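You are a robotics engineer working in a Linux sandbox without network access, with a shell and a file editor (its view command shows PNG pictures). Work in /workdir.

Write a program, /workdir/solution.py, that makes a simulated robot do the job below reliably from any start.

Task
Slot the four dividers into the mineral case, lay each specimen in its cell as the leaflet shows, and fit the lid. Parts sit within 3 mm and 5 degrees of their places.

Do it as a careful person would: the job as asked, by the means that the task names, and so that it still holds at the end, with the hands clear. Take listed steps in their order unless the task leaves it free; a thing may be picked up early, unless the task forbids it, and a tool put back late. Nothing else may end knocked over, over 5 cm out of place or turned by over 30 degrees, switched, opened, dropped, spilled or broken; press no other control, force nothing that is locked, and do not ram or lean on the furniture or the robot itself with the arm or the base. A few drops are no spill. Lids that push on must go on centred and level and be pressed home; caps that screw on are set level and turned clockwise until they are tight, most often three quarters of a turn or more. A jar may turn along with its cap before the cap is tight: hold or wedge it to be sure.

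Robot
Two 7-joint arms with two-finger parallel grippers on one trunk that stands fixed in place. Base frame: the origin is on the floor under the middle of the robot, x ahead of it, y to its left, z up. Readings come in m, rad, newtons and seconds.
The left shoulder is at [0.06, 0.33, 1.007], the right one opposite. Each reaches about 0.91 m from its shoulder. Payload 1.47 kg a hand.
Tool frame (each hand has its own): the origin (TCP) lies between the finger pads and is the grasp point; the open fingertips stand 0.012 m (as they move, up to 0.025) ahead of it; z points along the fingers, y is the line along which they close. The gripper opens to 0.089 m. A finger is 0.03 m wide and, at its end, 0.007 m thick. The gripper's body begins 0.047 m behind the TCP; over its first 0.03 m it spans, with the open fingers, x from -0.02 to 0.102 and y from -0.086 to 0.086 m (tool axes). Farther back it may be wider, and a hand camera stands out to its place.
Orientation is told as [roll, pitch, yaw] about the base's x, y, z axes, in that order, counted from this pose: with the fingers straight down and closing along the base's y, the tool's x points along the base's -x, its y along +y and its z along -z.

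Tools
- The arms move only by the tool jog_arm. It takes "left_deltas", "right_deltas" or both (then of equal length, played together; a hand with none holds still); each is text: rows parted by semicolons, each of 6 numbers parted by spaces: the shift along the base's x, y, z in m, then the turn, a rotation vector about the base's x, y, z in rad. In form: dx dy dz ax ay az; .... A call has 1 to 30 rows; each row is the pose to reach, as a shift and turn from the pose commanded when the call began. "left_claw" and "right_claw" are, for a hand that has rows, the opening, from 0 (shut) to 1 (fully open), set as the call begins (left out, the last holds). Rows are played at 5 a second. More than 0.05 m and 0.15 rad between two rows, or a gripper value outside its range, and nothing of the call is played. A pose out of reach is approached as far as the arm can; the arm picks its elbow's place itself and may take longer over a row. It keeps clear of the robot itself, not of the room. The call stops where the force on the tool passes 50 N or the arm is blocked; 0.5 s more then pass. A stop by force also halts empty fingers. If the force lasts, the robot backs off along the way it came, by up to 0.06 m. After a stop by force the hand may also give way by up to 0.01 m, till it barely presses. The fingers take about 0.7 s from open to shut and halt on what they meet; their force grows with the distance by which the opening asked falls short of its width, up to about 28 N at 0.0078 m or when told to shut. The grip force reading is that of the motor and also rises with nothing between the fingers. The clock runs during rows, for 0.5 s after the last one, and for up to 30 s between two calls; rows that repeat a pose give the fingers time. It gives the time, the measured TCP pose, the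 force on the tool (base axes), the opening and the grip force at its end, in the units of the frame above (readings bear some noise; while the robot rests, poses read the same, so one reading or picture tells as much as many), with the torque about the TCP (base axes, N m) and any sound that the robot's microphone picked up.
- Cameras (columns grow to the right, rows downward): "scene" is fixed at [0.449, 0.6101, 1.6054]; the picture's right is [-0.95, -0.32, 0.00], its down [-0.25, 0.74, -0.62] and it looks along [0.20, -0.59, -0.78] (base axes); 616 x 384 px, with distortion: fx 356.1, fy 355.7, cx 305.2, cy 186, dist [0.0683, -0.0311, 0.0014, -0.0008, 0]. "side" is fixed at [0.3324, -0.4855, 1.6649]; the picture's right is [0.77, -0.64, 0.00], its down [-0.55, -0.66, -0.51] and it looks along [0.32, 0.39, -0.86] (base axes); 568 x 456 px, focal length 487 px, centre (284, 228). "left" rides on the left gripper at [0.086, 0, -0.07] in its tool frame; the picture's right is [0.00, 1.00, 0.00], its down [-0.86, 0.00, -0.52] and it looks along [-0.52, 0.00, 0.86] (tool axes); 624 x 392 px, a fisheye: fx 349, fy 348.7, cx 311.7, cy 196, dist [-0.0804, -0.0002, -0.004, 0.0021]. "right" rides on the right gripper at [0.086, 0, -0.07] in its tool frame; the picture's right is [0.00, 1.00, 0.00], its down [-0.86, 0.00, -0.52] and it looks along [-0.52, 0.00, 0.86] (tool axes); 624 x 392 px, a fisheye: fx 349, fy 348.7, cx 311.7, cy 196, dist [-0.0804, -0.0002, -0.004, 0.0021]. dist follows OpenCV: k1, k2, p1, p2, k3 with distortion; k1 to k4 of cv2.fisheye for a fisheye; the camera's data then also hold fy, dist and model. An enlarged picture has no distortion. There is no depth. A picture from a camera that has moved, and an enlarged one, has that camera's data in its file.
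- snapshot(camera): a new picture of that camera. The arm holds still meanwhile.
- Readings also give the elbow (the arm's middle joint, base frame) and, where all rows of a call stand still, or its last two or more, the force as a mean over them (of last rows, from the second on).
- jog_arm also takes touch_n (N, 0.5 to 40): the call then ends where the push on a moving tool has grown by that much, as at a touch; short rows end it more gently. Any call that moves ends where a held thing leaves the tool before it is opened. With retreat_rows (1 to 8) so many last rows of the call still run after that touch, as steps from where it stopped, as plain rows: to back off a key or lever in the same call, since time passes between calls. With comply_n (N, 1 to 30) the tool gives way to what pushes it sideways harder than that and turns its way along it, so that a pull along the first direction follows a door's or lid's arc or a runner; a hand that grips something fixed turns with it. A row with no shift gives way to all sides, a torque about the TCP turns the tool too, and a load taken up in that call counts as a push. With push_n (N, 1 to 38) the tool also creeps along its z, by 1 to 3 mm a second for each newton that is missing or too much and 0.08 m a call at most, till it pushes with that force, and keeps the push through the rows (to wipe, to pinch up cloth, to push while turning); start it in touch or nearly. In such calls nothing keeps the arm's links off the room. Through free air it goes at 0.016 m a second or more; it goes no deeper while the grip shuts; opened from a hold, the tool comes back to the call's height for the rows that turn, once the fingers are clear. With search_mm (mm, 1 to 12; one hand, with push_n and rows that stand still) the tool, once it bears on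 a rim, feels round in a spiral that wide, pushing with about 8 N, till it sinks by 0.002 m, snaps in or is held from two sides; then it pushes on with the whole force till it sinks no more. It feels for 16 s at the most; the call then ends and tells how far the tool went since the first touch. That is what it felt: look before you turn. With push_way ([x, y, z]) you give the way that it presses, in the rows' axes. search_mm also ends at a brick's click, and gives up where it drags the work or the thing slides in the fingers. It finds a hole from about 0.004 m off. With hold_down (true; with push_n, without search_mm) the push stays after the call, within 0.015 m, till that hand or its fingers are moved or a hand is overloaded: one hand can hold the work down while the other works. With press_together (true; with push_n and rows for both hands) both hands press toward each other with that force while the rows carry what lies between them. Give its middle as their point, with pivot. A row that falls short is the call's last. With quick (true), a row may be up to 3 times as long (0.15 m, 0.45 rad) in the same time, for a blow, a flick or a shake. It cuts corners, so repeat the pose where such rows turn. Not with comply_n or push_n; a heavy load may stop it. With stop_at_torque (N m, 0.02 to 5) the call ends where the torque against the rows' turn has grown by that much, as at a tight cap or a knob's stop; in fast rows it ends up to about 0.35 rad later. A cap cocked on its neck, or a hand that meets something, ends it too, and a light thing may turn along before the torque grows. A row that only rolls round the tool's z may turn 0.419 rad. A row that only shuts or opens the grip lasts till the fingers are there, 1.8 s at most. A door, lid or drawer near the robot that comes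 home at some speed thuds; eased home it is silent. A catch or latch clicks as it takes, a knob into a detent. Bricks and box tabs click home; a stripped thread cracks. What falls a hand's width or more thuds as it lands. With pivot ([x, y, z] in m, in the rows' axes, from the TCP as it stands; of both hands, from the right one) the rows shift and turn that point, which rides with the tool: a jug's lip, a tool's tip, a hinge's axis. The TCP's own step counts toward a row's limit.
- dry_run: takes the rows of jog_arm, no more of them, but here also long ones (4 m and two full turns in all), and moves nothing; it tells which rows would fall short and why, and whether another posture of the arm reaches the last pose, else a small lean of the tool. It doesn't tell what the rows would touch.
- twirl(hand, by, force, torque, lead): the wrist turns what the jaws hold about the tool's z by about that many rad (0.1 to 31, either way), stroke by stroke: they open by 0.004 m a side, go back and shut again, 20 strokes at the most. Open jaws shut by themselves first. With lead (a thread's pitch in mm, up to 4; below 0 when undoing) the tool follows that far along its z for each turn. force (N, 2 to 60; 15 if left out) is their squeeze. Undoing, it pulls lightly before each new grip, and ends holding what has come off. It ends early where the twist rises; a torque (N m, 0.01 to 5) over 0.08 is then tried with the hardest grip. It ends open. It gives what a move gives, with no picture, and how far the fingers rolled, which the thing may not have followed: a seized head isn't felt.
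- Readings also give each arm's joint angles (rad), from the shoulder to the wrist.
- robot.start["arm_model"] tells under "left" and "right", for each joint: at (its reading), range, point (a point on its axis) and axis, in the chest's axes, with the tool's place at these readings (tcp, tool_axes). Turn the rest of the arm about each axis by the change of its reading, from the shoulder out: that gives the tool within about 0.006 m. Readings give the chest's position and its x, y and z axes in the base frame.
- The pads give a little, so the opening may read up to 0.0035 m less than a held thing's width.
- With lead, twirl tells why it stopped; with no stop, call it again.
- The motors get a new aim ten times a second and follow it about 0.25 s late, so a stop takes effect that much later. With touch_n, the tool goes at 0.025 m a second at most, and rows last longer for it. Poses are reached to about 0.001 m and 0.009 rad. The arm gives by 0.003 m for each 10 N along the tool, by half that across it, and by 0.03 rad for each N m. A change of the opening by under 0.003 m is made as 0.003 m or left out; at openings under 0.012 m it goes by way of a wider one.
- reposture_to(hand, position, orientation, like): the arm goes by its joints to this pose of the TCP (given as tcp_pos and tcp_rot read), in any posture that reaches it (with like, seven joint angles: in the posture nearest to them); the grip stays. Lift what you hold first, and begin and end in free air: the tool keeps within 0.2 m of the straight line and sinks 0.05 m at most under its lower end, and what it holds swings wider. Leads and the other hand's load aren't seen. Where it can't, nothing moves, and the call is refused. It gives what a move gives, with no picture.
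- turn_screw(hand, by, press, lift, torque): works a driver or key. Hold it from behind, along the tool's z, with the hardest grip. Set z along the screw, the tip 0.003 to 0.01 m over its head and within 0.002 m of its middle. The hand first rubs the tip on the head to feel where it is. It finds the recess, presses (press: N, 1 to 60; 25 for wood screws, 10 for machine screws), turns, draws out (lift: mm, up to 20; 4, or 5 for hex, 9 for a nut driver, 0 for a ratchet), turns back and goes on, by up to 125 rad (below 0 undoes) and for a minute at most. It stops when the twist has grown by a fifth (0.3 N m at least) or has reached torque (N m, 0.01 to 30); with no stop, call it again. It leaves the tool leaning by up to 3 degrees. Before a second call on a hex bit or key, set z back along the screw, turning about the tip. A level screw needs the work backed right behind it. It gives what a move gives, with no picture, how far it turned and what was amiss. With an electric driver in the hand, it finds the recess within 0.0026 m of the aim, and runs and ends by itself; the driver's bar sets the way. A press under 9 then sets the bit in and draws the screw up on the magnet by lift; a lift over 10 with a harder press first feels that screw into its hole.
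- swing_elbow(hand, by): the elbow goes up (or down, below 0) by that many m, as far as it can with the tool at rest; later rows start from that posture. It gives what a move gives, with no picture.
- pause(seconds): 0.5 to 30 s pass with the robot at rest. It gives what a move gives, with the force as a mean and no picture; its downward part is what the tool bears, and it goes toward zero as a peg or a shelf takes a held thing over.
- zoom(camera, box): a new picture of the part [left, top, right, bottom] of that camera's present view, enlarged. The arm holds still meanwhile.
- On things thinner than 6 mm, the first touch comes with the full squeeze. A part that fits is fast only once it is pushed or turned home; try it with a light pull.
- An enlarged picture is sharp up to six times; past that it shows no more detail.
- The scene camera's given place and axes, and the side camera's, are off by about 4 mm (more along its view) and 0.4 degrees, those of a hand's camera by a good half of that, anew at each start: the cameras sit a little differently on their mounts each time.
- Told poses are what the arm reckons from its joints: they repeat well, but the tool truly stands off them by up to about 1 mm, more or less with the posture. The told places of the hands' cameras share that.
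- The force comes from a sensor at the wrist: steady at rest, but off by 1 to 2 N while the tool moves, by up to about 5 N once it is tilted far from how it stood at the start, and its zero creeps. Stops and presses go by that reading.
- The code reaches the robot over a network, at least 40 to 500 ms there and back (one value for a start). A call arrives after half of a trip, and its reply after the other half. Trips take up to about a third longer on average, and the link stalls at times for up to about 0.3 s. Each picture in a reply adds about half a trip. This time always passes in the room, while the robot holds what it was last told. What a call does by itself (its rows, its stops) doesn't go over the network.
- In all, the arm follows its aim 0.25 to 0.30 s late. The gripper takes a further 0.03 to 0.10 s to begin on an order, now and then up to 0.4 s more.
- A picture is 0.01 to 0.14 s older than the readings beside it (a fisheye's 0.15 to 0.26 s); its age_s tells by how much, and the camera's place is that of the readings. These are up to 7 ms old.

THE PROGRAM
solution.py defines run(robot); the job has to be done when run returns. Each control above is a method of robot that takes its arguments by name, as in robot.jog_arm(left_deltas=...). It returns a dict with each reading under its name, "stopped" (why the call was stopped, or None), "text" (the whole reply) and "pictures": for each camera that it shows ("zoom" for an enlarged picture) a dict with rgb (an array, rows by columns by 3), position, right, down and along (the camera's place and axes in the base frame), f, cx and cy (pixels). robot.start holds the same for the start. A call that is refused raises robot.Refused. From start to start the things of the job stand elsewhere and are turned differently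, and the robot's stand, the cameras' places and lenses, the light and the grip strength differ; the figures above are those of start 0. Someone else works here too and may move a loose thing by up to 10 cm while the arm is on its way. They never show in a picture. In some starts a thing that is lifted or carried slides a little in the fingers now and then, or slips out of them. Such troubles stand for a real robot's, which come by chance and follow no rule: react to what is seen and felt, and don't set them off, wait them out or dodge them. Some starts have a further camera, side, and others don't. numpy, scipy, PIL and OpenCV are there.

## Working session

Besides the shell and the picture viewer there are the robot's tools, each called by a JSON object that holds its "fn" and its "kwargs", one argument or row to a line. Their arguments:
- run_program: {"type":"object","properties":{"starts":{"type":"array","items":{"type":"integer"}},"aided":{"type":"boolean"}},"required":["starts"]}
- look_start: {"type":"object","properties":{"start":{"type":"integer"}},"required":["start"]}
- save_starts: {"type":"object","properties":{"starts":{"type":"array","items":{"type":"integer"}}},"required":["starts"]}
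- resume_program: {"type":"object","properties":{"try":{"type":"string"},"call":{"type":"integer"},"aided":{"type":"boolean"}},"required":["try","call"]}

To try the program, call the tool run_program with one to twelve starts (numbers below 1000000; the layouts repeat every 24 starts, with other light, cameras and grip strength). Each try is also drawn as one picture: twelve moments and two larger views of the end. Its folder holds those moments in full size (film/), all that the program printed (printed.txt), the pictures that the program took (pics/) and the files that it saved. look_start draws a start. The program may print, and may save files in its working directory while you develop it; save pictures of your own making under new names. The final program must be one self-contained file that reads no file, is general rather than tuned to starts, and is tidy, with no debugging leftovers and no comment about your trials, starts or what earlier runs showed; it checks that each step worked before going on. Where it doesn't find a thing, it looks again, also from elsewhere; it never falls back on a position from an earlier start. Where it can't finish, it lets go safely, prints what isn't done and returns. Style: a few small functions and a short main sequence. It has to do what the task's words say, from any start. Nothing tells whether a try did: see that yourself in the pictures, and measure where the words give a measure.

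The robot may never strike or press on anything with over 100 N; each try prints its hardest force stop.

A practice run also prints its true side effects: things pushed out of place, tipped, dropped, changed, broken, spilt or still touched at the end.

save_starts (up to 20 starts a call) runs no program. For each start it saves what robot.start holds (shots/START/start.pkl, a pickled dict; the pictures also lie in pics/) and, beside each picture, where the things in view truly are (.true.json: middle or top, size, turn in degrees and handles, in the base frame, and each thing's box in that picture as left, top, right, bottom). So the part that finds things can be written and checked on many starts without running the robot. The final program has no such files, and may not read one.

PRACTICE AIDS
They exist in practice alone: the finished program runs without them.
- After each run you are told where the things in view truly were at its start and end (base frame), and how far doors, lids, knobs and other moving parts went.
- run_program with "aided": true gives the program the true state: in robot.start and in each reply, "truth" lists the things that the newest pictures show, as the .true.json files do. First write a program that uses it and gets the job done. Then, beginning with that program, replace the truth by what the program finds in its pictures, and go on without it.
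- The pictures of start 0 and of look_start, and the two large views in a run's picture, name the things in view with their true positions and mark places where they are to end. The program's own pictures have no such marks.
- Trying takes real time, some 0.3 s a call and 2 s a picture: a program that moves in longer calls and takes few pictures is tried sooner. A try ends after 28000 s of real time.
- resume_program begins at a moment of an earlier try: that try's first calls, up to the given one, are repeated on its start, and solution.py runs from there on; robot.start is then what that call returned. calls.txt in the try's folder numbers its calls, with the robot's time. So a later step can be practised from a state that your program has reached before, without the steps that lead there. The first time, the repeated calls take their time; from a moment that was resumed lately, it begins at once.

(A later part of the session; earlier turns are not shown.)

```bash
cd /workdir && cat src/job.py
```

```text
# ---------------------------------------------------------------- the job

Move = namedtuple("Move", "cost arm goal take hold width opening")
NO_MOVE = Move(np.inf, *[None] * 6)


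def bodies(things, but):
    """The solids of all these things but one."""
    return [body for thing in things if thing is not but for body in thing.bodies()]


def cheapest(moves):
    return min(moves, key=lambda move: move.cost)


def crowding(T, widths, spare, *groups):
    """The cost of tool poses at which the hand nears each group of solids, holding a part or open by so much more."""
    points = np.concatenate([hand(backed(T, tip(widths) - tip(widths + spare)), widths), hand(T, widths + spare)], 1)
    gaps = np.array([clearance(points, solids) for solids in groups])
    return (0.3 * (np.maximum(0.003 - gaps, 0) / 0.001) ** 2 + HOPELESS * (gaps < -0.0013)).sum(0)


class Job:
    """The robot's two arms and what they know of the things on the table."""

    def __init__(self, robot):
        self.arms = [Arm(robot, "left"), Arm(robot, "right")]
        self.board, self.case, self.lid = Board(), Case(), Lid()
        self.dividers = [Divider("far long divider", 0.207, (0.03, 0), np.pi / 2),
                         Divider("near long divider", 0.207, (-0.03, 0), np.pi / 2),
                         Divider("left short divider", 0.183, (0, 0.034), 0),
                         Divider("right short divider", 0.183, (0, -0.034), 0)]
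        self.specimens = [Specimen(name, self.case) for name in SPECIMENS]
        self.things = [self.case, self.lid, *self.dividers, *self.specimens]
        self.holders, self.done, self.sweeps, self.misses = [], set(), 0, 0
        self.anchor, self.case_known = np.eye(4), False  # the case's last sure pose, and whether that still holds
        self.fumbles = []                                # where the fingers have failed since a part last moved

    def other(self, arm):
        return self.arms[arm is self.arms[0]]

    def use(self, arm):
        """Get the other arm out of this one's way, unless it holds something."""
        if not self.other(arm).load:
            self.other(arm).park()
        return arm

    def busy(self, but=None):
        """The solids of an arm that holds something."""
        return [body for arm in self.arms if arm.load and arm is not but for body in arm.bodies()]

    def solids(self, but=None):
        """All that a hand has to keep clear of."""
        return bodies([self.board, *self.things], but) + self.holders

    def upon(self, part, views, alone=False):
        """The views without what hides a part, or without all other things; nothing lies over the lid."""
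        screens = [body for thing in self.things if part not in (thing, self.lid) for body in thing.screens()]
        return [view.past(screens, None if alone else np.vstack(part.bodies())) for view in views]

    def inside(self, T):
        """Whether a pose lies in or on the case."""
        return T is not None and (abs(inv(self.anchor) @ T)[:3, 3] < (0.1, 0.11, 0.07)).all()

    # finding things

    def sweep(self):
        """Look down on the whole table, from other places each time."""
        views, shift = [], (0, 0.06, -0.06)[self.sweeps % 3]
        self.sweeps += 1
        for arm in sorted(self.arms, key=lambda arm: arm.parked):
            for y in (0.46, 0.26, 0.07)[::1 if arm.parked else -1]:
                point = np.array([0.645 + shift, (y + shift / 2) * arm.sign, BOARD])
                T = tool_pose(point, -8 * shift * arm.sign, (0.42 + 2 * max(shift, 0), 0))
                self.use(arm).travel(arm.facing(T, point, 0.36), width=OPEN)
                views.append(arm.look(point, 1.0))
        return views

    def spot(self, part, chart, near=None, wrong=()):
        """Give a part the pose at which the chart shows it best, rather near its last one and under nothing else."""
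        twins, others = bodies(self.dividers if part in self.dividers else [], part), bodies(self.things, part)
        chance = chart.under([put(self.board.pose, self.board.area)]) * (1 - 0.6 * chart.under(others))
        if near is not None:
            chance /= 1 + (norm(chart.cells - near[:3, 3], axis=2) / 0.3) ** 2
        part.pose = chart.find(part, chance * (1 - chart.under([*twins, *wrong])))

    def survey(self):
        """Find roughly where everything lies; tells whether the board was seen."""
        views = self.sweep()
        chart = Chart(views)
        self.board.pose = chart.find(self.board, 1)
        if self.board.pose is None:
            return False
        self.board.pose, _ = self.board.measure(self.upon(self.board, views))
        for thing in self.things:
            self.spot(thing, chart)
        self.holders = [block for divider in self.dividers if divider.pose is not None for block in divider.holders()]
        return True

    def nearest(self, part):
        """The arm that is to look at a part; for the case, either will do."""
        wake = 0.15 * self.inside(part.pose)
        return min(self.arms, key=lambda arm: norm(part.pose[:3, 3] - arm.shoulder) + wake * arm.parked)

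    def views(self, part, arm, count=3):
        """Look at a part from all round."""
        point, lengthwise, views = part.pose[:3, 3], np.arctan2(part.pose[1, 0], part.pose[0, 0]), []
        sides = lengthwise + np.pi * (0.5 + (2 * np.arange(count) + self.misses) / count)
        poses = [arm.vantage(point, part.distance, side, part.zenith, self.solids()) for side in sides]
        poses.sort(key=lambda T: wrap(attitude(T)[0] - arm.bearing(point)), reverse=arm.sign * arm.joints[6] > 0)
        for T in poses:
            self.use(arm).travel(T, width=OPEN)
            views.append(arm.look(point, part.span))
        return views

    def measure(self, part):
        """Measure a part near where it was last seen, and the case if it lies in it; tells whether it is there."""
        if part.pose is None:
            return False
        arm = self.nearest(part)
        views = self.views(part, arm)
        if part is not self.case and self.inside(part.pose):
            self.follow_case(arm)
        last, (part.pose, _) = part.pose, part.measure(self.upon(part, views, part in self.dividers))
        part.pose, support = part.measure(self.upon(part, views), [part.pose])
        if support < part.proof:
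            part.pose, self.misses = last, self.misses + 1
        elif part is self.case:
            self.settle(part.pose)
        return support >= part.proof

    def settle(self, T):
        """Note a new pose of the case; what lies in it goes along."""
        T = pose([*T[:2, 3], BOARD], yaw_of(T) * UP)
        for thing in self.things:
            if self.inside(thing.pose):
                thing.pose = T @ inv(self.anchor) @ thing.pose
        self.case.pose, self.anchor, self.case_known = T, T, True

    def follow_case(self, arm):
        """Bring the case's pose up to date from where an arm stands; gives the views."""
        views = [arm.look(), arm.look(self.case.pose[:3, 3], 0.34)]
        T, support = self.case.refine(self.upon(self.case, views), (0.003, 0.003, 0.0003, 0.001, 0.001, 0.01))
        self.case_known = support > 0.4
        if self.case_known:
            self.settle(T)
        return views

    def locate(self, part):
        """Measure a part, and search the table for it if it is not where it was."""
        for _ in range(4):
            if self.measure(part):
                return True
            if part is not self.case and not self.case_known and self.locate(self.case):
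                continue
            last, chart, wrong = part.pose, Chart(self.sweep()), []
            for near in (last, None):
                self.spot(part, chart, near, wrong)
                if self.measure(part):
                    return True
                wrong += part.bodies()
            part.pose = last
        return False

    def review(self, part):
        """Locate a part, and the case too if its pose is in doubt; tells whether both are known."""
        return self.locate(part) and (self.case_known or self.locate(self.case))

    def calibrate(self, arm):
        """Find how the camera truly sits on the hand, from views of the case that have to agree."""
        if self.case.pose is None:
            return False
        views = self.upon(self.case, self.views(self.case, arm, 5))
        fits = [(view.camera, *self.case.measure([view])) for view in views]
        fits = [(camera, T) for camera, T, support in fits if support > 0.7]
        if len(fits) < 4:
            return False
        corners, start = box((0.15, 0.15, 0)), pose([*fits[0][1][:2, 3], BOARD], yaw_of(fits[0][1]) * UP)

        def misses(x):
            level = put(start @ pose([*x[6:8], 0], x[8] * UP), corners)
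            seen = [put(camera @ pose(x[:3], x[3:6]) @ inv(camera) @ T, corners) - level for camera, T in fits]
            return np.r_[np.ravel(seen), 0.2 * x[:6]]
        x = least_squares(misses, np.zeros(9)).x
        if misses(x).std() < 0.001:
            arm.mount = arm.mount @ pose(x[:3], x[3:6])
            self.settle(start @ pose([*x[6:8], 0], x[8] * UP))
        return misses(x).std() < 0.001

    def prepare(self):
        """Get to know the table and both cameras; tells whether that worked."""
        return any(self.survey() for _ in range(3)) and all(
            self.calibrate(arm) or self.locate(self.case) and self.calibrate(arm)
            for arm in sorted(self.arms, key=lambda arm: arm.parked))

    # choosing how to move a part

    def judge(self, part, start, goal, arm, kind, shares):
        """The moves from one pose of a part to another that these shares stand for, with their costs."""
        grips, ground, solids = kind(start, shares), self.board.bodies(), bodies(self.things, part) + self.holders
        first, last, spare = start @ grips.take, goal @ grips.hold, 0.003 + 0.013 * shares[:, -1]
        room = np.min([arm.room(nudge(backed(T, back), rise * UP))
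                       for T in (first, last) for back, rise in ((0, 0), (0, 0.06), (0.05, 0.04))], axis=0)
        costs = grips.cost + 60 * np.maximum(0.015 - room, 0) + 0.005 / spare + 0.2 * arm.parked
        costs += 0.1 * norm(turn_of(goal @ inv(start))) + (room < 0.002) * 1e3 * (1 - room)
        costs += sum(2 * (1 + T[:, 2, 2]) + 5 * T[:, 2, 1] ** 2 for T in (first, last))
        costs += sum(5 * (norm(first[:, :3, 3] - point, axis=1) < 0.03) for point in self.fumbles)
        able = costs < 1e3
        costs[able] += crowding(first[able], grips.width[able], spare[able], ground, solids + self.busy())
        costs[able] += crowding(last[able], grips.width[able], part.release, ground + solids)
        return Move(costs, arm, goal, grips.take, grips.hold, grips.width, grips.width + spare)

    def plan(self, part, start, goals, arms=None, kind=None):
        """The best way for one of the free arms to bring a part from a pose to one of the goals."""
        moves, kind = [], kind or part.grips
        for arm, goal in product(arms or [arm for arm in self.arms if not arm.load], goals):
            best = search(lambda shares: self.judge(part, start, goal, arm, kind, shares).cost, 6)
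            cost, _, _, *grip = self.judge(part, start, goal, arm, kind, best)
            moves.append(Move(cost[0], arm, goal, *(value[0] for value in grip)))
        return cheapest(moves)

    def offer(self, part, start):
        """The best way to hold up a fallen divider by its edges, so that the other hand can take it by its faces."""
        point, turns = (self.board.pose[0, 3] - 0.05, 0, 0.87), pose(turn=(0 * UP, np.pi * UP))
        return cheapest(self.plan(part, start, pose(point, (arm.sign * np.pi / 4, 0, 0)) @ turns, [arm])
                        for arm in self.arms)

    def onward(self, part, start):
        """The best move from a pose toward a part's place."""
        if isinstance(part, Divider) and abs(start[2, 2]) < 0.55:
            return self.offer(part, start)
        return self.plan(part, start, self.case.pose @ part.places)

    def rests(self, part, turn, near):
        """A few free places on the board for a part that is turned so, near a point."""
        spots, depth = put(self.board.pose, box((0.26, 0.7, 0), step=0.02)), put(turn, part.solids[0])[:, 2].min()
        spots = spots[np.argsort(norm(spots - near, axis=1))]
        free = clearance(spots[:, None] + part.footprint(turn, part.elbowroom), self.solids(part)) > 0.008
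        return [nudge(turn, spot - depth * UP) for spot in spots[free][RANDOM.integers(4):36:12]]

    def route(self, part):
        """The next move for a part: toward its place, or else to a rest."""
        direct = self.onward(part, part.pose)
        return direct if direct.cost < part.easy or self.busy() else self.detour(part, direct)

    def detour(self, part, direct=NO_MOVE):
        """A move to a rest from where a part's place is easier to reach, or else the direct one, or one to any rest."""
        choice, turned, up = direct, pose(turn=turn_of(part.pose)), part.pose[2, :3]
        aloft = nudge(turned, (0.55, part.pose[1, 3], 0.85))
        if direct.cost > HOPELESS and self.plan(part, part.pose, [aloft]).cost > HOPELESS:
            return direct
        for stance, share in product(part.stances(up), (1, 0.5, 0)):
            turn = nudge(turned, turn=Rotation.align_vectors(UP, put(turned, stance))[0].as_rotvec())
            askew = min(wrap(yaw_of(self.case.pose @ part.places) - yaw_of(turn)), key=abs)
            turn = nudge(turn, turn=share * askew * UP)
            for rest in self.rests(part, turn, (0.5, 0, 0)):
                move = self.plan(part, part.pose, [rest])
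                if move.cost < min(direct.cost - 1, 20):
                    if up[2] + 0.1 < stance[2] < 1 or self.onward(part, rest).cost < min(direct.cost - 1.5, 20):
                        return move
                    if direct.cost < 2 * part.easy:
                        return direct
                    if choice.cost > HOPELESS:
                        choice = move
        return choice

    def aim(self, arm, goal):
        """The tool pose that sets the held part on a goal, or a little beside it where that frees the fingers."""
        part, solids = arm.load, self.solids(arm.load)

        def poses(shares):
            offsets = (2 * shares - 1) * part.leeway
            return goal @ pose(offsets[:, :3], offsets[:, 3:]) @ inv(arm.grip)

        def cost(shares):
            T = poses(shares)
            return (12 * norm(shares - 0.5, axis=1) ** 2 + crowding(T, arm.width, part.release, solids)
                    + HOPELESS * (arm.room(T) < -0.003))
        best = search(cost, 6, 200)
        return poses(best)[0] if cost(best)[0] < HOPELESS else None

    # moving a part

    def take(self, part, move):
        """Grip a part, on the table or in the other hand; tells whether it is held."""
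        arm, giver = self.use(move.arm), self.other(move.arm)
        if not arm.travel(backed(part.pose @ move.take, 0.1 if giver.load else 0.05), width=move.opening):
            return False
        if not giver.load:
            views = self.upon(part, [arm.look(part.pose[:3, 3], part.span)])
            T, support = part.refine(views, (0.002, 0.002, 0.0005, 0.005, 0.005, 0.02))
            if support < part.glimpse:
                return False
            part.pose = T
        goal = part.pose @ move.take
        arm.move(backed(goal, 0.04))
        if arm.feel(goal, 3.0, 0.003) < 0.003 or arm.feel(goal, 3.0) < 0.003:
            arm.open_to(0)
            if -0.002 < arm.width - move.width < 0.0015:
                slip = inv(arm.pose) @ goal
                arm.load, arm.grip = part, pose(slip[:3, 3] * (1, 0, 1), turn_of(slip) * (0, 1, 0)) @ inv(move.hold)
        self.fumbles = [] if arm.load else self.fumbles + [goal[:3, 3]]
        if not arm.load:
            arm.let_go(move.opening - arm.width)
        if giver.load:
            giver.open_to(0)
        if giver.load and arm.load:
            giver.let_go(0.016, 0.1)
        return arm.load is not None

    def spotter(self, arm):
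        """A view of a held divider from the other hand, set right by the case; its own hand sees only its edge."""
        eye, point = self.other(arm), arm.load.pose[:3, 3] - 0.02 * UP
        azimuth = -eye.sign * (0.4 + abs(arm.load.pose[0, 0]))
        eye.travel(eye.vantage(point, 0.4, azimuth, 0.85, self.solids() + self.busy()), width=OPEN)
        view = eye.look(point, 0.3).past(arm.bodies()[:-1], point[None])
        T, support = self.case.refine(self.upon(self.case, [view]), (0.003, 0.003, 0.003, 0.002, 0.002, 0.004))
        if support > 0.5:
            view.camera = self.case.pose @ inv(T) @ view.camera
        return view

    def sight(self, arm):
        """Measure the case under a hand and how its part lies in the fingers; tells whether both were seen."""
        part, views = arm.load, self.follow_case(arm)
        if not self.case_known:
            return False
        if part is not self.lid:
            views = [self.spotter(arm) if isinstance(part, Divider) else arm.look(part.pose[:3, 3], 0.07)]
        tilts = sorted(0.03 * np.arange(-4, 5), key=abs)
        slides = np.array([pose(drop * UP, (0, tilt, 0)) for drop in (0, 0.003, 0.006) for tilt in tilts])
        T, support = part.best(self.upon(part, views), arm.pose @ slides @ arm.grip, part.slide, part.marks)
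        if support > part.glimpse:
            part.pose, arm.grip = T, inv(arm.pose) @ T
        return support > part.glimpse

    def lower(self, arm, end, seating):
        """Lower the held part by touch and let it go. Where it catches, it is tried round where it has sunk deepest."""
        part, deepest, tries = arm.load, np.inf, 0
        for _ in range(part.taps if seating else 1):
            aside = nudge(end, part.pose[:3, :3] @ part.probe(tries, deepest) * (1, 1, 0))
            if not (arm.load and arm.move(arm.over(aside, RIM + 0.004))):
                return
            left, tries = arm.feel(nudge(aside, -0.003 * UP), 2.0) - 0.003, tries + 1
            if left < deepest - 0.002:
                end, deepest, tries = aside, left, 1
            if arm.load and seating and left < part.lead:
                left = arm.feel(nudge(aside, -0.008 * UP), part.press, 0.001) - 0.008
            if left < (max(0.0025, part.lead / 3) if seating else 0.01) or not arm.load:
                arm.let_go(part.release, snug=seating and part in self.specimens)

    def lay(self, arm, goal):
        """Carry the held part to a goal and set it down there; tells whether it is out of the hand."""
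        seating, place = self.inside(goal), inv(self.case.pose) @ goal
        for _ in range(3 if seating else 2):
            end = self.aim(arm, self.case.pose @ place) if arm.load else None
            if end is None:
                break
            self.use(arm).move(arm.over(arm.aim), arm.over(end))
            if arm.load and seating:
                end = self.aim(arm, self.case.pose @ place) if self.sight(arm) else None
            if end is None or not arm.load:
                break
            self.lower(arm, end, seating)
        return not arm.load

    def put_down(self, arm, home=None):
        """Free a hand of its part: back where it lay, or on a free place, or else right where it is."""
        goals = [] if home is None or self.inside(home) or home[2, 3] > 0.85 else [home]
        goals += self.rests(arm.load, pose(turn=turn_of(arm.load.pose)), arm.pose[:3, 3] - (0.1, 0, 0))
        if not any(self.lay(arm, goal) for goal in goals):
            arm.feel(nudge(arm.aim, (BOARD - arm.aim[2, 3]) * UP), 2.0)
            arm.let_go(0.01)

    def carry(self, part, move):
        """Make a move; a part that is to change hands stays held. If it can't be taken, its neighbours are measured."""
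        arm, home = move.arm, part.pose
        if self.take(part, move):
            if move.goal[2, 3] > 0.85:
                arm.travel(move.goal @ inv(arm.grip))
            elif not self.lay(arm, move.goal):
                self.put_down(arm, home)
        elif not self.busy():
            for other in self.specimens:
                if other is not part and other.pose is not None and apart(other.pose, home)[0] < 0.075:
                    self.measure(other)

    def tow(self, part):
        """Where a part can best be slid for more room and easier reach: its poses after a shift and after a turn."""
        slides, low = RANDOM.uniform(-1, 1, (2000, 3)) ** 3 * (0.12, 0.12, 0.7), part.bodies()[0][:, 2].min() + 0.003
        walls = [solid for solid in self.solids(part) if solid[:, 2].max() > low]
        ways = np.array([nudge(part.pose, min(stage, 1) * slides * (1, 1, 0), max(stage - 1, 0) * slides * UP)
                         for stage in np.linspace(0, 2, 21)])
        for wall in walls + [put(self.board.pose, self.board.brink)]:
            gaps = np.array([clearance(put(T, part.ridges), [wall], 0) for T in ways])
            ways = ways[:, gaps.min(0) > gaps[0] - 0.0015]
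        stops, grips = ways[10::10], part.grips(part.pose, RANDOM.random((300, 6)))
        takes = stops[1, :, None] @ grips.take[np.argsort(grips.cost)[:100]]
        room = clearance(takes[..., None, :3, 3] * (1, 1, 0) + low * UP, walls, 0.035)
        reach = np.max([arm.room(takes) for arm in self.arms], axis=0).clip(max=0.03)
        return stops[:, np.argmax((room + reach).max(1) - 0.03 * norm(stops[1, :, :2, 3] - (0.65, 0), axis=1))]

    def centring(self, part):
        """The pose of a specimen once it is slid to the middle of the cell in which it lies."""
        shifts = [(self.case.pose @ other.places[0] - part.pose)[:3, 3] * (1, 1, 0) for other in self.specimens]
        return nudge(part.pose, [min(shifts, key=norm)])

    def rake(self, part):
        """Press lightly on a part that can't be gripped where it lies, and draw it along."""
        stops = self.centring(part) if part in self.specimens and self.inside(part.pose) else self.tow(part)
        move = cheapest(self.plan(part, part.pose, stops[-1:], kind=partial(presses, spot)) for spot in part.handles())
        arm, start = move.arm, part.pose @ move.take
        if move.cost < HOPELESS and self.use(arm).travel(nudge(start, 0.02 * UP), width=0):
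            self.fumbles.append(start[:3, 3])
            if any(arm.feel(nudge(start, -0.025 * UP), 2.5) < 0.03 for _ in range(3)):
                self.fumbles.clear()
                for step in stops @ inv([part.pose, *stops[:-1]]):
                    stroke = blend(arm.aim, step @ arm.aim, np.linspace(0, 1, 30))
                    arm.jog(stroke, push_n=5, push_way=[0, 0, -1], touch_n=10)
            arm.move(nudge(arm.aim, 0.05 * UP), pace=0.2)
            part.pose = blend(part.pose, move.goal, 0.6)

    def in_place(self, part, share):
        """Whether a part is where it belongs, within this share of the tolerance; it can't lie too low."""
        for goal in self.case.pose @ part.places:
            off = inv(goal) @ part.pose
            off[2, 3] = max(off[2, 3], 0)
            shift, corner = off[:3, 3] * part.play, (put(off, part.solids[0]) - part.solids[0]) * part.play
            if max(norm(shift) / 0.003, norm(turn_of(off)) / np.radians(5), norm(corner, axis=1).max() / 0.004) < share:
                return True
        return False

    def seat(self, part):
        """Note that a part is in its place. A divider's slots leave it no play, and a specimen covers its label."""
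        self.done.add(part)
        if part in self.dividers:
            part.pose = min(self.case.pose @ part.places, key=lambda T: apart(T, part.pose)[1])
        if part in self.specimens:
            self.case.show(part.name, put(inv(self.case.pose), part.bodies()[0]))

    def install(self, part):
        """Bring a part to its place and see that it is there."""
        for attempt in range(12):
            if not (self.busy() or self.review(part)):
                return False
            if self.in_place(part, 0.85 if attempt < 6 else 1.0):
                self.seat(part)
                return True
            move = self.route(part)
            if move.cost < (HOPELESS if attempt % 2 else 25):
                self.carry(part, move)
            elif self.busy():
                self.put_down(self.other(move.arm))
            else:
                self.rake(part)
        self.free_hands()
        return False

    def inspect(self):
        """Look again at all that has been put into the case."""
        for part in [part for part in self.dividers + self.specimens if self.inside(part.pose)]:
            self.done.discard(part)
            if any(self.review(part) and self.in_place(part, 1.0) for _ in range(2)):
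                self.seat(part)

    def unstack(self):
        """Take loose dividers out of the case from the top down; the short ones go too if a long one has to."""
        long, short = self.dividers[:2], self.dividers[2:]
        if not self.done.issuperset(long):
            self.done.difference_update(short)
        for _ in range(10):
            loose = [part for part in self.dividers if part not in self.done and self.inside(part.pose)]
            loose = [part for part in loose if self.locate(part) and self.inside(part.pose)]
            for part in sorted(loose, key=lambda part: -part.pose[2, 3] - 0.008 * (part in short)):
                move = self.detour(part)
                if move.cost < HOPELESS:
                    self.carry(part, move)
                    break
            else:
                return

    def fill(self):
        """Put in the dividers and then the specimens, until a look over them all finds nothing amiss."""
        for _ in range(4):
            if all(self.install(part) for part in self.dividers if part not in self.done):
                for part in [part for part in self.specimens if part not in self.done]:
                    self.install(part)
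            self.inspect()
            if self.done.issuperset(self.dividers + self.specimens):
                return True
            self.unstack()
        return False

    def free_hands(self):
        for arm in self.arms:
            if arm.load:
                self.put_down(arm)

    def finish(self):
        """Free both hands and take them away from the table."""
        self.free_hands()
        for arm in self.arms:
            arm.park()


def run(robot):
    job = Job(robot)
    try:
        if job.prepare() and job.fill():
            job.install(job.lid)
    except Exception as trouble:
        print("Stopped early:", repr(trouble))
    with suppress(robot.Refused):
        job.finish()
    missing = [part.name for part in [*job.dividers, *job.specimens, job.lid] if part not in job.done]
    print("Not in place: " + ", ".join(missing) if missing else "The case is fitted, filled and closed.")
```

```bash
cd /workdir && cat src/head.py src/consts.py src/geom.py src/arm.py
```

```text
"""Fit the dividers, the specimens and the lid into the mineral case.

Every part goes the same way: it is found and measured with the hand cameras, gripped, measured again
in the hand, lowered by touch and looked at in its place. Lengths are in m, poses are 4x4 matrices.
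"""
from collections import namedtuple
from contextlib import suppress
from copy import copy
from functools import partial
from itertools import product

import cv2
import numpy as np
from numpy.linalg import inv, norm
from scipy.ndimage import distance_transform_edt, uniform_filter1d
from scipy.optimize import least_squares
from scipy.spatial import ConvexHull
from scipy.spatial.transform import Rotation

UP = np.array([0, 0, 1.0])
DOWN = np.diag([1.0, -1, -1, 1])
OPEN = 0.089                  # the gripper's full opening
BOARD = 0.748                 # height of the craft board's top; the table is 8 mm lower
FLOOR, RIM = 0.0085, 0.039    # the case's floor and rim above the board
HOPELESS = 100                # the cost of a move that can't be made
RANDOM = np.random.default_rng(0)

# Tints: the steps in log colour into wood, into a divider's upper face and into its side.
WARM, BRIGHT, YELLOW = np.array([(2, 0, -2), (1.3, 1.3, 1.3), (1, 4, -5)])

COLOURS = {
    "board": (87, 97, 115), "table": (157, 150, 149), "lining": (235, 224, 200), "frame": (150, 105, 85),
    "quartz": (240, 236, 232), "malachite": (85, 160, 108), "jasper": (205, 85, 68), "amethyst": (170, 115, 195),
    "sulphur": (238, 222, 90), "sodalite": (105, 120, 190), "calcite": (245, 190, 115), "obsidian": (60, 55, 52),
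    "rhodonite": (242, 155, 176)}
PALE = ("lining", "quartz", "calcite", "sulphur")  # what the dividers and the case's lining can look like


# ---------------------------------------------------------------- geometry

def pose(at=(0, 0, 0), turn=(0, 0, 0)):
    """The pose with this position and rotation vector, or a stack of them."""
    at, turn = np.broadcast_arrays(np.array(at, float), np.array(turn, float))
    T = np.zeros(at.shape[:-1] + (4, 4))
    T[..., :3, :3], T[..., :3, 3], T[..., 3, 3] = Rotation.from_rotvec(turn.copy()).as_matrix(), at, 1
    return T


def turn_of(T):
    """A pose's rotation vector."""
    return Rotation.from_matrix(T[..., :3, :3]).as_rotvec()


def yaw_of(T):
    return np.arctan2(T[..., 1, 0] - T[..., 0, 1], T[..., 0, 0] + T[..., 1, 1])


def put(T, points):
    """Points moved by a pose, or by each of a stack of poses."""
    shift = T[:, None, :3, 3] if T.ndim > 2 else T[:3, 3]
    return np.asarray(points, float) @ np.swapaxes(T[..., :3, :3], -1, -2) + shift


def nudge(T, shift=(0, 0, 0), turn=(0, 0, 0)):
    """T shifted, and turned about its own origin, along the base's axes."""
    return pose(T[..., :3, 3] + shift, turn) @ pose(-T[..., :3, 3]) @ T


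def blend(A, B, share):
    """The pose, or the poses, that lie this share of the way from A to B."""
    return nudge(A, np.multiply.outer(share, (B - A)[:3, 3]), np.multiply.outer(share, turn_of(B @ inv(A))))


def apart(A, B):
    """The distance and the angle between two poses."""
    return norm(A[:3, 3] - B[:3, 3]), norm(turn_of(inv(A) @ B))


def wrap(angle):
    return (angle + np.pi) % (2 * np.pi) - np.pi


def box(size, middle=(0, 0, 0), step=np.inf):
    """The corners of a box, or a grid of points in it."""
    counts = np.maximum(np.ceil(np.divide(size, step)), 1).astype(int) + 1
    return np.array(list(product(*(np.linspace(-.5, .5, count) for count in counts)))) * size + middle


def frame(size, width, middle):
    """The four bars of a rectangular frame."""
    return [box(np.where(axis, width, size), middle + side * (np.array(size) - width) / 2 * axis)
            for axis in np.eye(3)[:2] for side in (-1, 1)]


def faces(corners):
    """The planes of a convex body, as rows of outward normal and offset."""
    return np.unique(ConvexHull(corners).equations.round(5), axis=0)


def clearance(points, solids, ample=0.01):
    """How far each set of points keeps from the solids and from all that is under them, up to what is ample."""
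    flat = np.float32(points.reshape(-1, 3).T)
    gaps, least, most = np.full(flat.shape[1], ample, float), flat.min(1, initial=9), flat.max(1, initial=-9)
    for corners in solids:
        low, high = np.float32(corners.min(0) - (ample, ample, 9)), np.float32(corners.max(0) + ample)
        if (low < most).all() and (least < high).all():
            near = np.flatnonzero(((flat > low[:, None]) & (flat < high[:, None])).all(0))
            planes = faces(np.r_[corners, corners * [1, 1, 0]])
            gaps[near] = np.minimum(gaps[near], (planes[:, :3] @ flat[:, near] + planes[:, 3:]).max(0))
    return gaps.reshape(points.shape[:-1]).min(-1)


def search(cost, size, count=2500):
    """The point of a unit cube, of so many dimensions, with about the least cost."""
    tries = RANDOM.random((count, size))
    for _ in range(7):
        best = tries[np.argsort(cost(tries))[:20]]
        steps = RANDOM.normal(size=(240, size)) * 10 ** RANDOM.uniform(-2.7, -0.7, (240, size))
        tries = np.r_[best, np.clip(np.repeat(best, 12, 0) + steps, 0, 1)]
    return best[:1]


def between(shares, *ranges):
    """The columns of shares from 0 to 1, each stretched to its range."""
    return [low + (high - low) * share for share, (low, high) in zip(shares.T, ranges)]


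def tool_pose(at, heading, lean=(0, 0)):
    """A hand pointing down: its camera's side faces the heading, its fingers lean along x and y."""
    return pose(at, np.dot(lean, [(0, -1, 0), (1, 0, 0)])) @ pose(turn=np.multiply.outer(heading, UP)) @ DOWN


def attitude(T):
    """The heading and the lean of a tool pose."""
    x, y, z = np.moveaxis(T[..., :3, 2], -1, 0)
    ratio = 1 / np.sinc(np.arctan2(np.hypot(x, y), -z) / np.pi)
    return np.stack([yaw_of(T @ DOWN), x * ratio, y * ratio], -1)


# ---------------------------------------------------------------- arms

PALM = [((0.046, 0.172, 0.06), (0.003, 0, -0.077)), ((0.09, 0.07, 0.06), (0.065, 0, -0.077)),
        ((0.11, 0.11, 0.2), (0, 0, -0.2))]          # gripper body, camera and wrist, as sizes and middles
POSTURE = [-0.7, 0.3, 0.0, 1.6, 0.0, 1.3, 0.0]      # joint angles of a resting arm


def tip(width):
    """How far the fingertips stand ahead of the TCP at this opening."""
    return 0.025 - 2.5 * (width - 0.018) ** 2


def skin(size):
    """Points on a box's broad sides, and close together round its far end."""
    end = [box((*size[:2], 0), (0, 0, size[2] / 2), step) for step in ((0.0012, 1, 1), (1, 0.0012, 1))]
    return np.unique(np.vstack([box(size, step=(0.01, 1, 0.004)), *end]), axis=0)


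def fingers(width, shape=box):
    """The convex pieces of both fingers in the tool's frame, at one opening or at each of several."""
    width = np.asarray(width)[..., None]
    return [shape(size) + np.stack([0 * width, side * (width / 2 + out), tip(width) - back], -1)
            for side in (-1, 1) for size, out, back in (((0.030, 0.007, 0.037), 0.0035, 0.0185),
                                                        ((0.015, 0.007, 0.031), 0.0102, 0.0215),
                                                        ((0.024, 0.02, 0.040), 0.008, 0.057))]


def hand(T, widths, shape=skin):
    """Points all over the fingers, the gripper's body and the wrist, for a stack of tool poses."""
    body = np.vstack([box(size, middle, 0.045) for size, middle in PALM])
    return np.concatenate([put(T, np.concatenate(fingers(widths + np.zeros(len(T)), shape), 1)), put(T, body)], 1)


def raised(T, height):
    """A tool pose lifted to this height, unless it is higher."""
    return nudge(T, max(0, height - T[2, 3]) * UP)


def backed(T, distance=0.05):
    """A tool pose drawn back along its fingers."""
    return T @ pose(np.multiply.outer(distance, -UP))


class Arm:
    """One arm with its gripper, its camera and the part that it holds."""

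    def __init__(self, robot, side):
        self.robot, self.side, self.sign = robot, side, 1 if side == "left" else -1
        self.shoulder = np.array([0.06, 0.33 * self.sign, 0]) + robot.start["chest position"]
        self.load, self.grip, self.parked = None, None, False
        self.read(robot.start)
        self.lens, self.mount, self.aim = robot.start["pictures"][side], np.eye(4), self.pose
        self.camera = inv(self.pose) @ camera_pose(self.lens)

    def read(self, reply):
        """Take in a reply's readings. What is held goes along with the hand, unless it has slipped out."""
        self.pose = pose(reply[self.side + "_tcp_pos"])
        self.pose[:3, :3] = Rotation.from_euler("xyz", reply[self.side + "_tcp_rot"]).as_matrix() * [-1, 1, -1]
        self.width, self.joints, self.elbow = (reply[self.side + key] for key in ("_width", "_joint angles", "_elbow"))
        if self.load:
            self.load.pose = self.pose @ self.grip
            if self.width < 0.002 or "left the tool" in str(reply["stopped"]):
                self.load.pose[2, 3], self.load = BOARD + FLOOR + self.load.height, None
        return reply

    def bodies(self):
        """The convex pieces of the hand, and the forearm."""
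        forearm = np.r_[box((0.13, 0.13, 0.13), put(self.pose, -0.25 * UP)), box((0.13, 0.13, 0.13), self.elbow)]
        return [put(self.pose, piece) for piece in fingers(self.width) + [box(*piece) for piece in PALM]] + [forearm]

    def bearing(self, point):
        return np.arctan2(point[..., 1] - self.shoulder[1], point[..., 0] - self.shoulder[0])

    def room(self, T):
        """How far tool poses stay within the arm's reach and the wrist's travel; below 0 is beyond."""
        along = T[..., :3, 2]
        span = T[..., :3, 3] - 0.2468 * along - self.shoulder
        axial = (span * along).sum(-1)
        out = span - axial[..., None] * along
        stretch = np.hypot(axial, norm(out, axis=-1) - 0.076)
        roll = np.arctan2((out * T[..., :3, 1]).sum(-1), (out * T[..., :3, 0]).sum(-1))
        bend = 2 * stretch - 0.245 - np.arcsin(axial / norm(span, axis=-1))
        return np.min([0.644 - stretch, (2.75 - abs(roll)) / 10, (bend - 0.2) / 10, (-along[..., 2] - 0.45) / 5], 0)

    def jog(self, poses, width=None, **how):
        """Play tool poses as rows; tells whether the arm got to the last one."""
        self.parked = False
        if width is not None:
            how[self.side + "_claw"] = float(np.clip(width / OPEN, 0, 1))
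        for first in range(0, len(poses), 30):
            batch = poses[first:first + 30]
            rows = [np.r_[(T - self.aim)[:3, 3], turn_of(T @ inv(self.aim))] for T in batch]
            how[self.side + "_deltas"] = ";".join(" ".join(f"{value:.5f}" for value in row) for row in rows)
            stopped = self.read(self.robot.jog_arm(**how))["stopped"]
            # Rows count from the commanded pose; the readings scatter round it, so they only correct it in part.
            row = min(batch, key=lambda T: np.dot(apart(T, self.pose), (1, 0.1))) if stopped else batch[-1]
            miss = np.dot(apart(row, self.pose), (1, 0.1))
            self.aim = blend(row, self.pose, 0.25 if miss < 0.003 else 1.0)
            if stopped or miss > 0.007:
                return False
        return True

    def move(self, *goals, pace=1.0, **how):
        """Go through tool poses in straight lines, turning as the wrist can; after the first, a load stays high."""
        poses, last = [], np.r_[self.aim[:3, 3], attitude(self.aim)]
        middle = self.bearing(last) + self.sign * self.joints[6]
        last[3] = middle + wrap(last[3] - middle)
        for goal in goals:
            new = np.r_[goal[:3, 3], attitude(goal)]
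            new[3] = self.bearing(new) + wrap(new[3] - self.bearing(new))
            step = new - last
            count = int(max(norm(step[:3]) / 0.028, (abs(step[3]) + norm(step[4:])) / 0.08) / pace) + 1
            rows = last + np.outer((1 - np.cos(np.pi * (np.arange(count) + 1) / count)) / 2, step)
            leg = tool_pose(rows[:, :3], rows[:, 3], rows[:, 4:])
            poses.extend(map(self.over, leg) if self.load and poses else leg)
            last = new
        return self.jog(poses + poses[-1:], **how)

    def travel(self, goal, **how):
        """Go to a pose over all that stands on the table; an arm that falls short tries again from its rest."""
        for attempt in range(2):
            if attempt or abs(self.joints[2]) > 1.4:
                self.park()
            if self.move(raised(self.aim, 0.86), raised(goal, 0.86), goal, **how):
                return True
        return False

    def feel(self, goal, force, step=0.00125):
        """Go straight to a pose until the hand feels this force; tells how far short of it it ended."""
        count = int(np.dot(apart(self.aim, goal), (1, 0.1)) / step) + 1
        self.jog(blend(self.aim, goal, np.r_[np.arange(count) + 1, count] / count), touch_n=force)
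        return apart(self.pose, goal)[0]

    def open_to(self, width):
        self.jog([self.aim] * 2, width)

    def let_go(self, spare, distance=0.05, snug=False):
        """Open the fingers by so much and draw them back; in a snug cell they narrow early, not to lift its walls."""
        self.load, opening = None, self.width + spare
        self.open_to(opening)
        if snug:
            self.move(backed(self.aim, 0.011), pace=0.1)
            self.open_to(opening - 0.0035)
        self.move(backed(self.aim, distance), pace=0.2)

    def over(self, T, height=0.055):
        """A tool pose raised until all of the held part is at least this high above the board."""
        return nudge(T, max(0, BOARD + height - put(T @ self.grip, np.vstack(self.load.solids))[:, 2].min()) * UP)

    def park(self):
        """Go to a rest at the robot's side, and untwist the arm there."""
        if not self.parked:
            rest = tool_pose((0.48, 0.71 * self.sign, 1.03), 0.7 * self.sign)
            if not self.move(raised(self.aim, 0.92), rest) or abs(self.joints[2]) > 0.8:
                with suppress(self.robot.Refused):
                    self.read(self.robot.reposture_to(hand=self.side, position=rest[:3, 3].tolist(), like=POSTURE,
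                                                      orientation=[0, 0, wrap(0.7 * self.sign + np.pi)]))
                    self.aim = self.pose
        self.parked = True

    def zoom(self, frame):
        return self.robot.zoom(camera=self.side, box=frame)["pictures"]["zoom"]

    def look(self, point=None, span=None):
        """An enlarged view of what lies within this span about a point, or else the camera's whole view."""
        size = np.array(self.lens["rgb"].shape[1::-1])
        middle = half = size / 2
        if span:
            seen = put(inv(self.pose @ self.camera), point)
            half = np.clip(np.arctan(span / 2 / norm(seen)) * self.lens["f"], 52, 190)
            middle = np.clip(seen[:2] / norm(seen) * 1.03 * self.lens["f"] + middle, half, size - half)
        picture = self.zoom([int(v) for v in np.r_[middle - half, middle + half]])
        self.pose = camera_pose(picture) @ inv(self.camera)
        in_view = fingers(self.width) + [box((0.04, 0.16, 0.02), (0, 0, -0.057))]
        return View(picture, self.mount, [put(self.pose, piece) for piece in in_view])

    def facing(self, T, point, distance):
        """Tool poses shifted so that a point lies at this distance in the middle of the camera's view."""
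        camera = T @ self.camera
        return nudge(T, point - camera[..., :3, 3] - (distance * camera[..., :3, 2].T).T)

    def vantage(self, point, distance, azimuth, zenith, solids):
        """A pose within reach and clear of the solids from which the camera looks at a point about that way."""
        way = np.array([np.cos(azimuth) * np.sin(zenith), np.sin(azimuth) * np.sin(zenith), -np.cos(zenith)])

        def poses(shares):
            heading, x, y, back = between(shares, (-3.2, 3.2), (-0.9, 0.9), (-0.9, 0.9), (0, 0.25))
            return self.facing(tool_pose((0, 0, 0), heading, np.c_[x, y]), point, distance + back)

        def cost(shares):
            T = poses(shares)
            gaps = clearance(hand(nudge(T, -0.015 * UP), OPEN, box), solids)
            return (norm((T @ self.camera)[:, :3, 2] - way, axis=1) + 0.5 * (1 + T[:, 2, 2]) + 0.5 * shares[:, 3]
                    + 100 * np.maximum(0.015 - self.room(T), 0) + 1000 * (0.01 - gaps))
        return poses(search(cost, 4, 600))[0]
```

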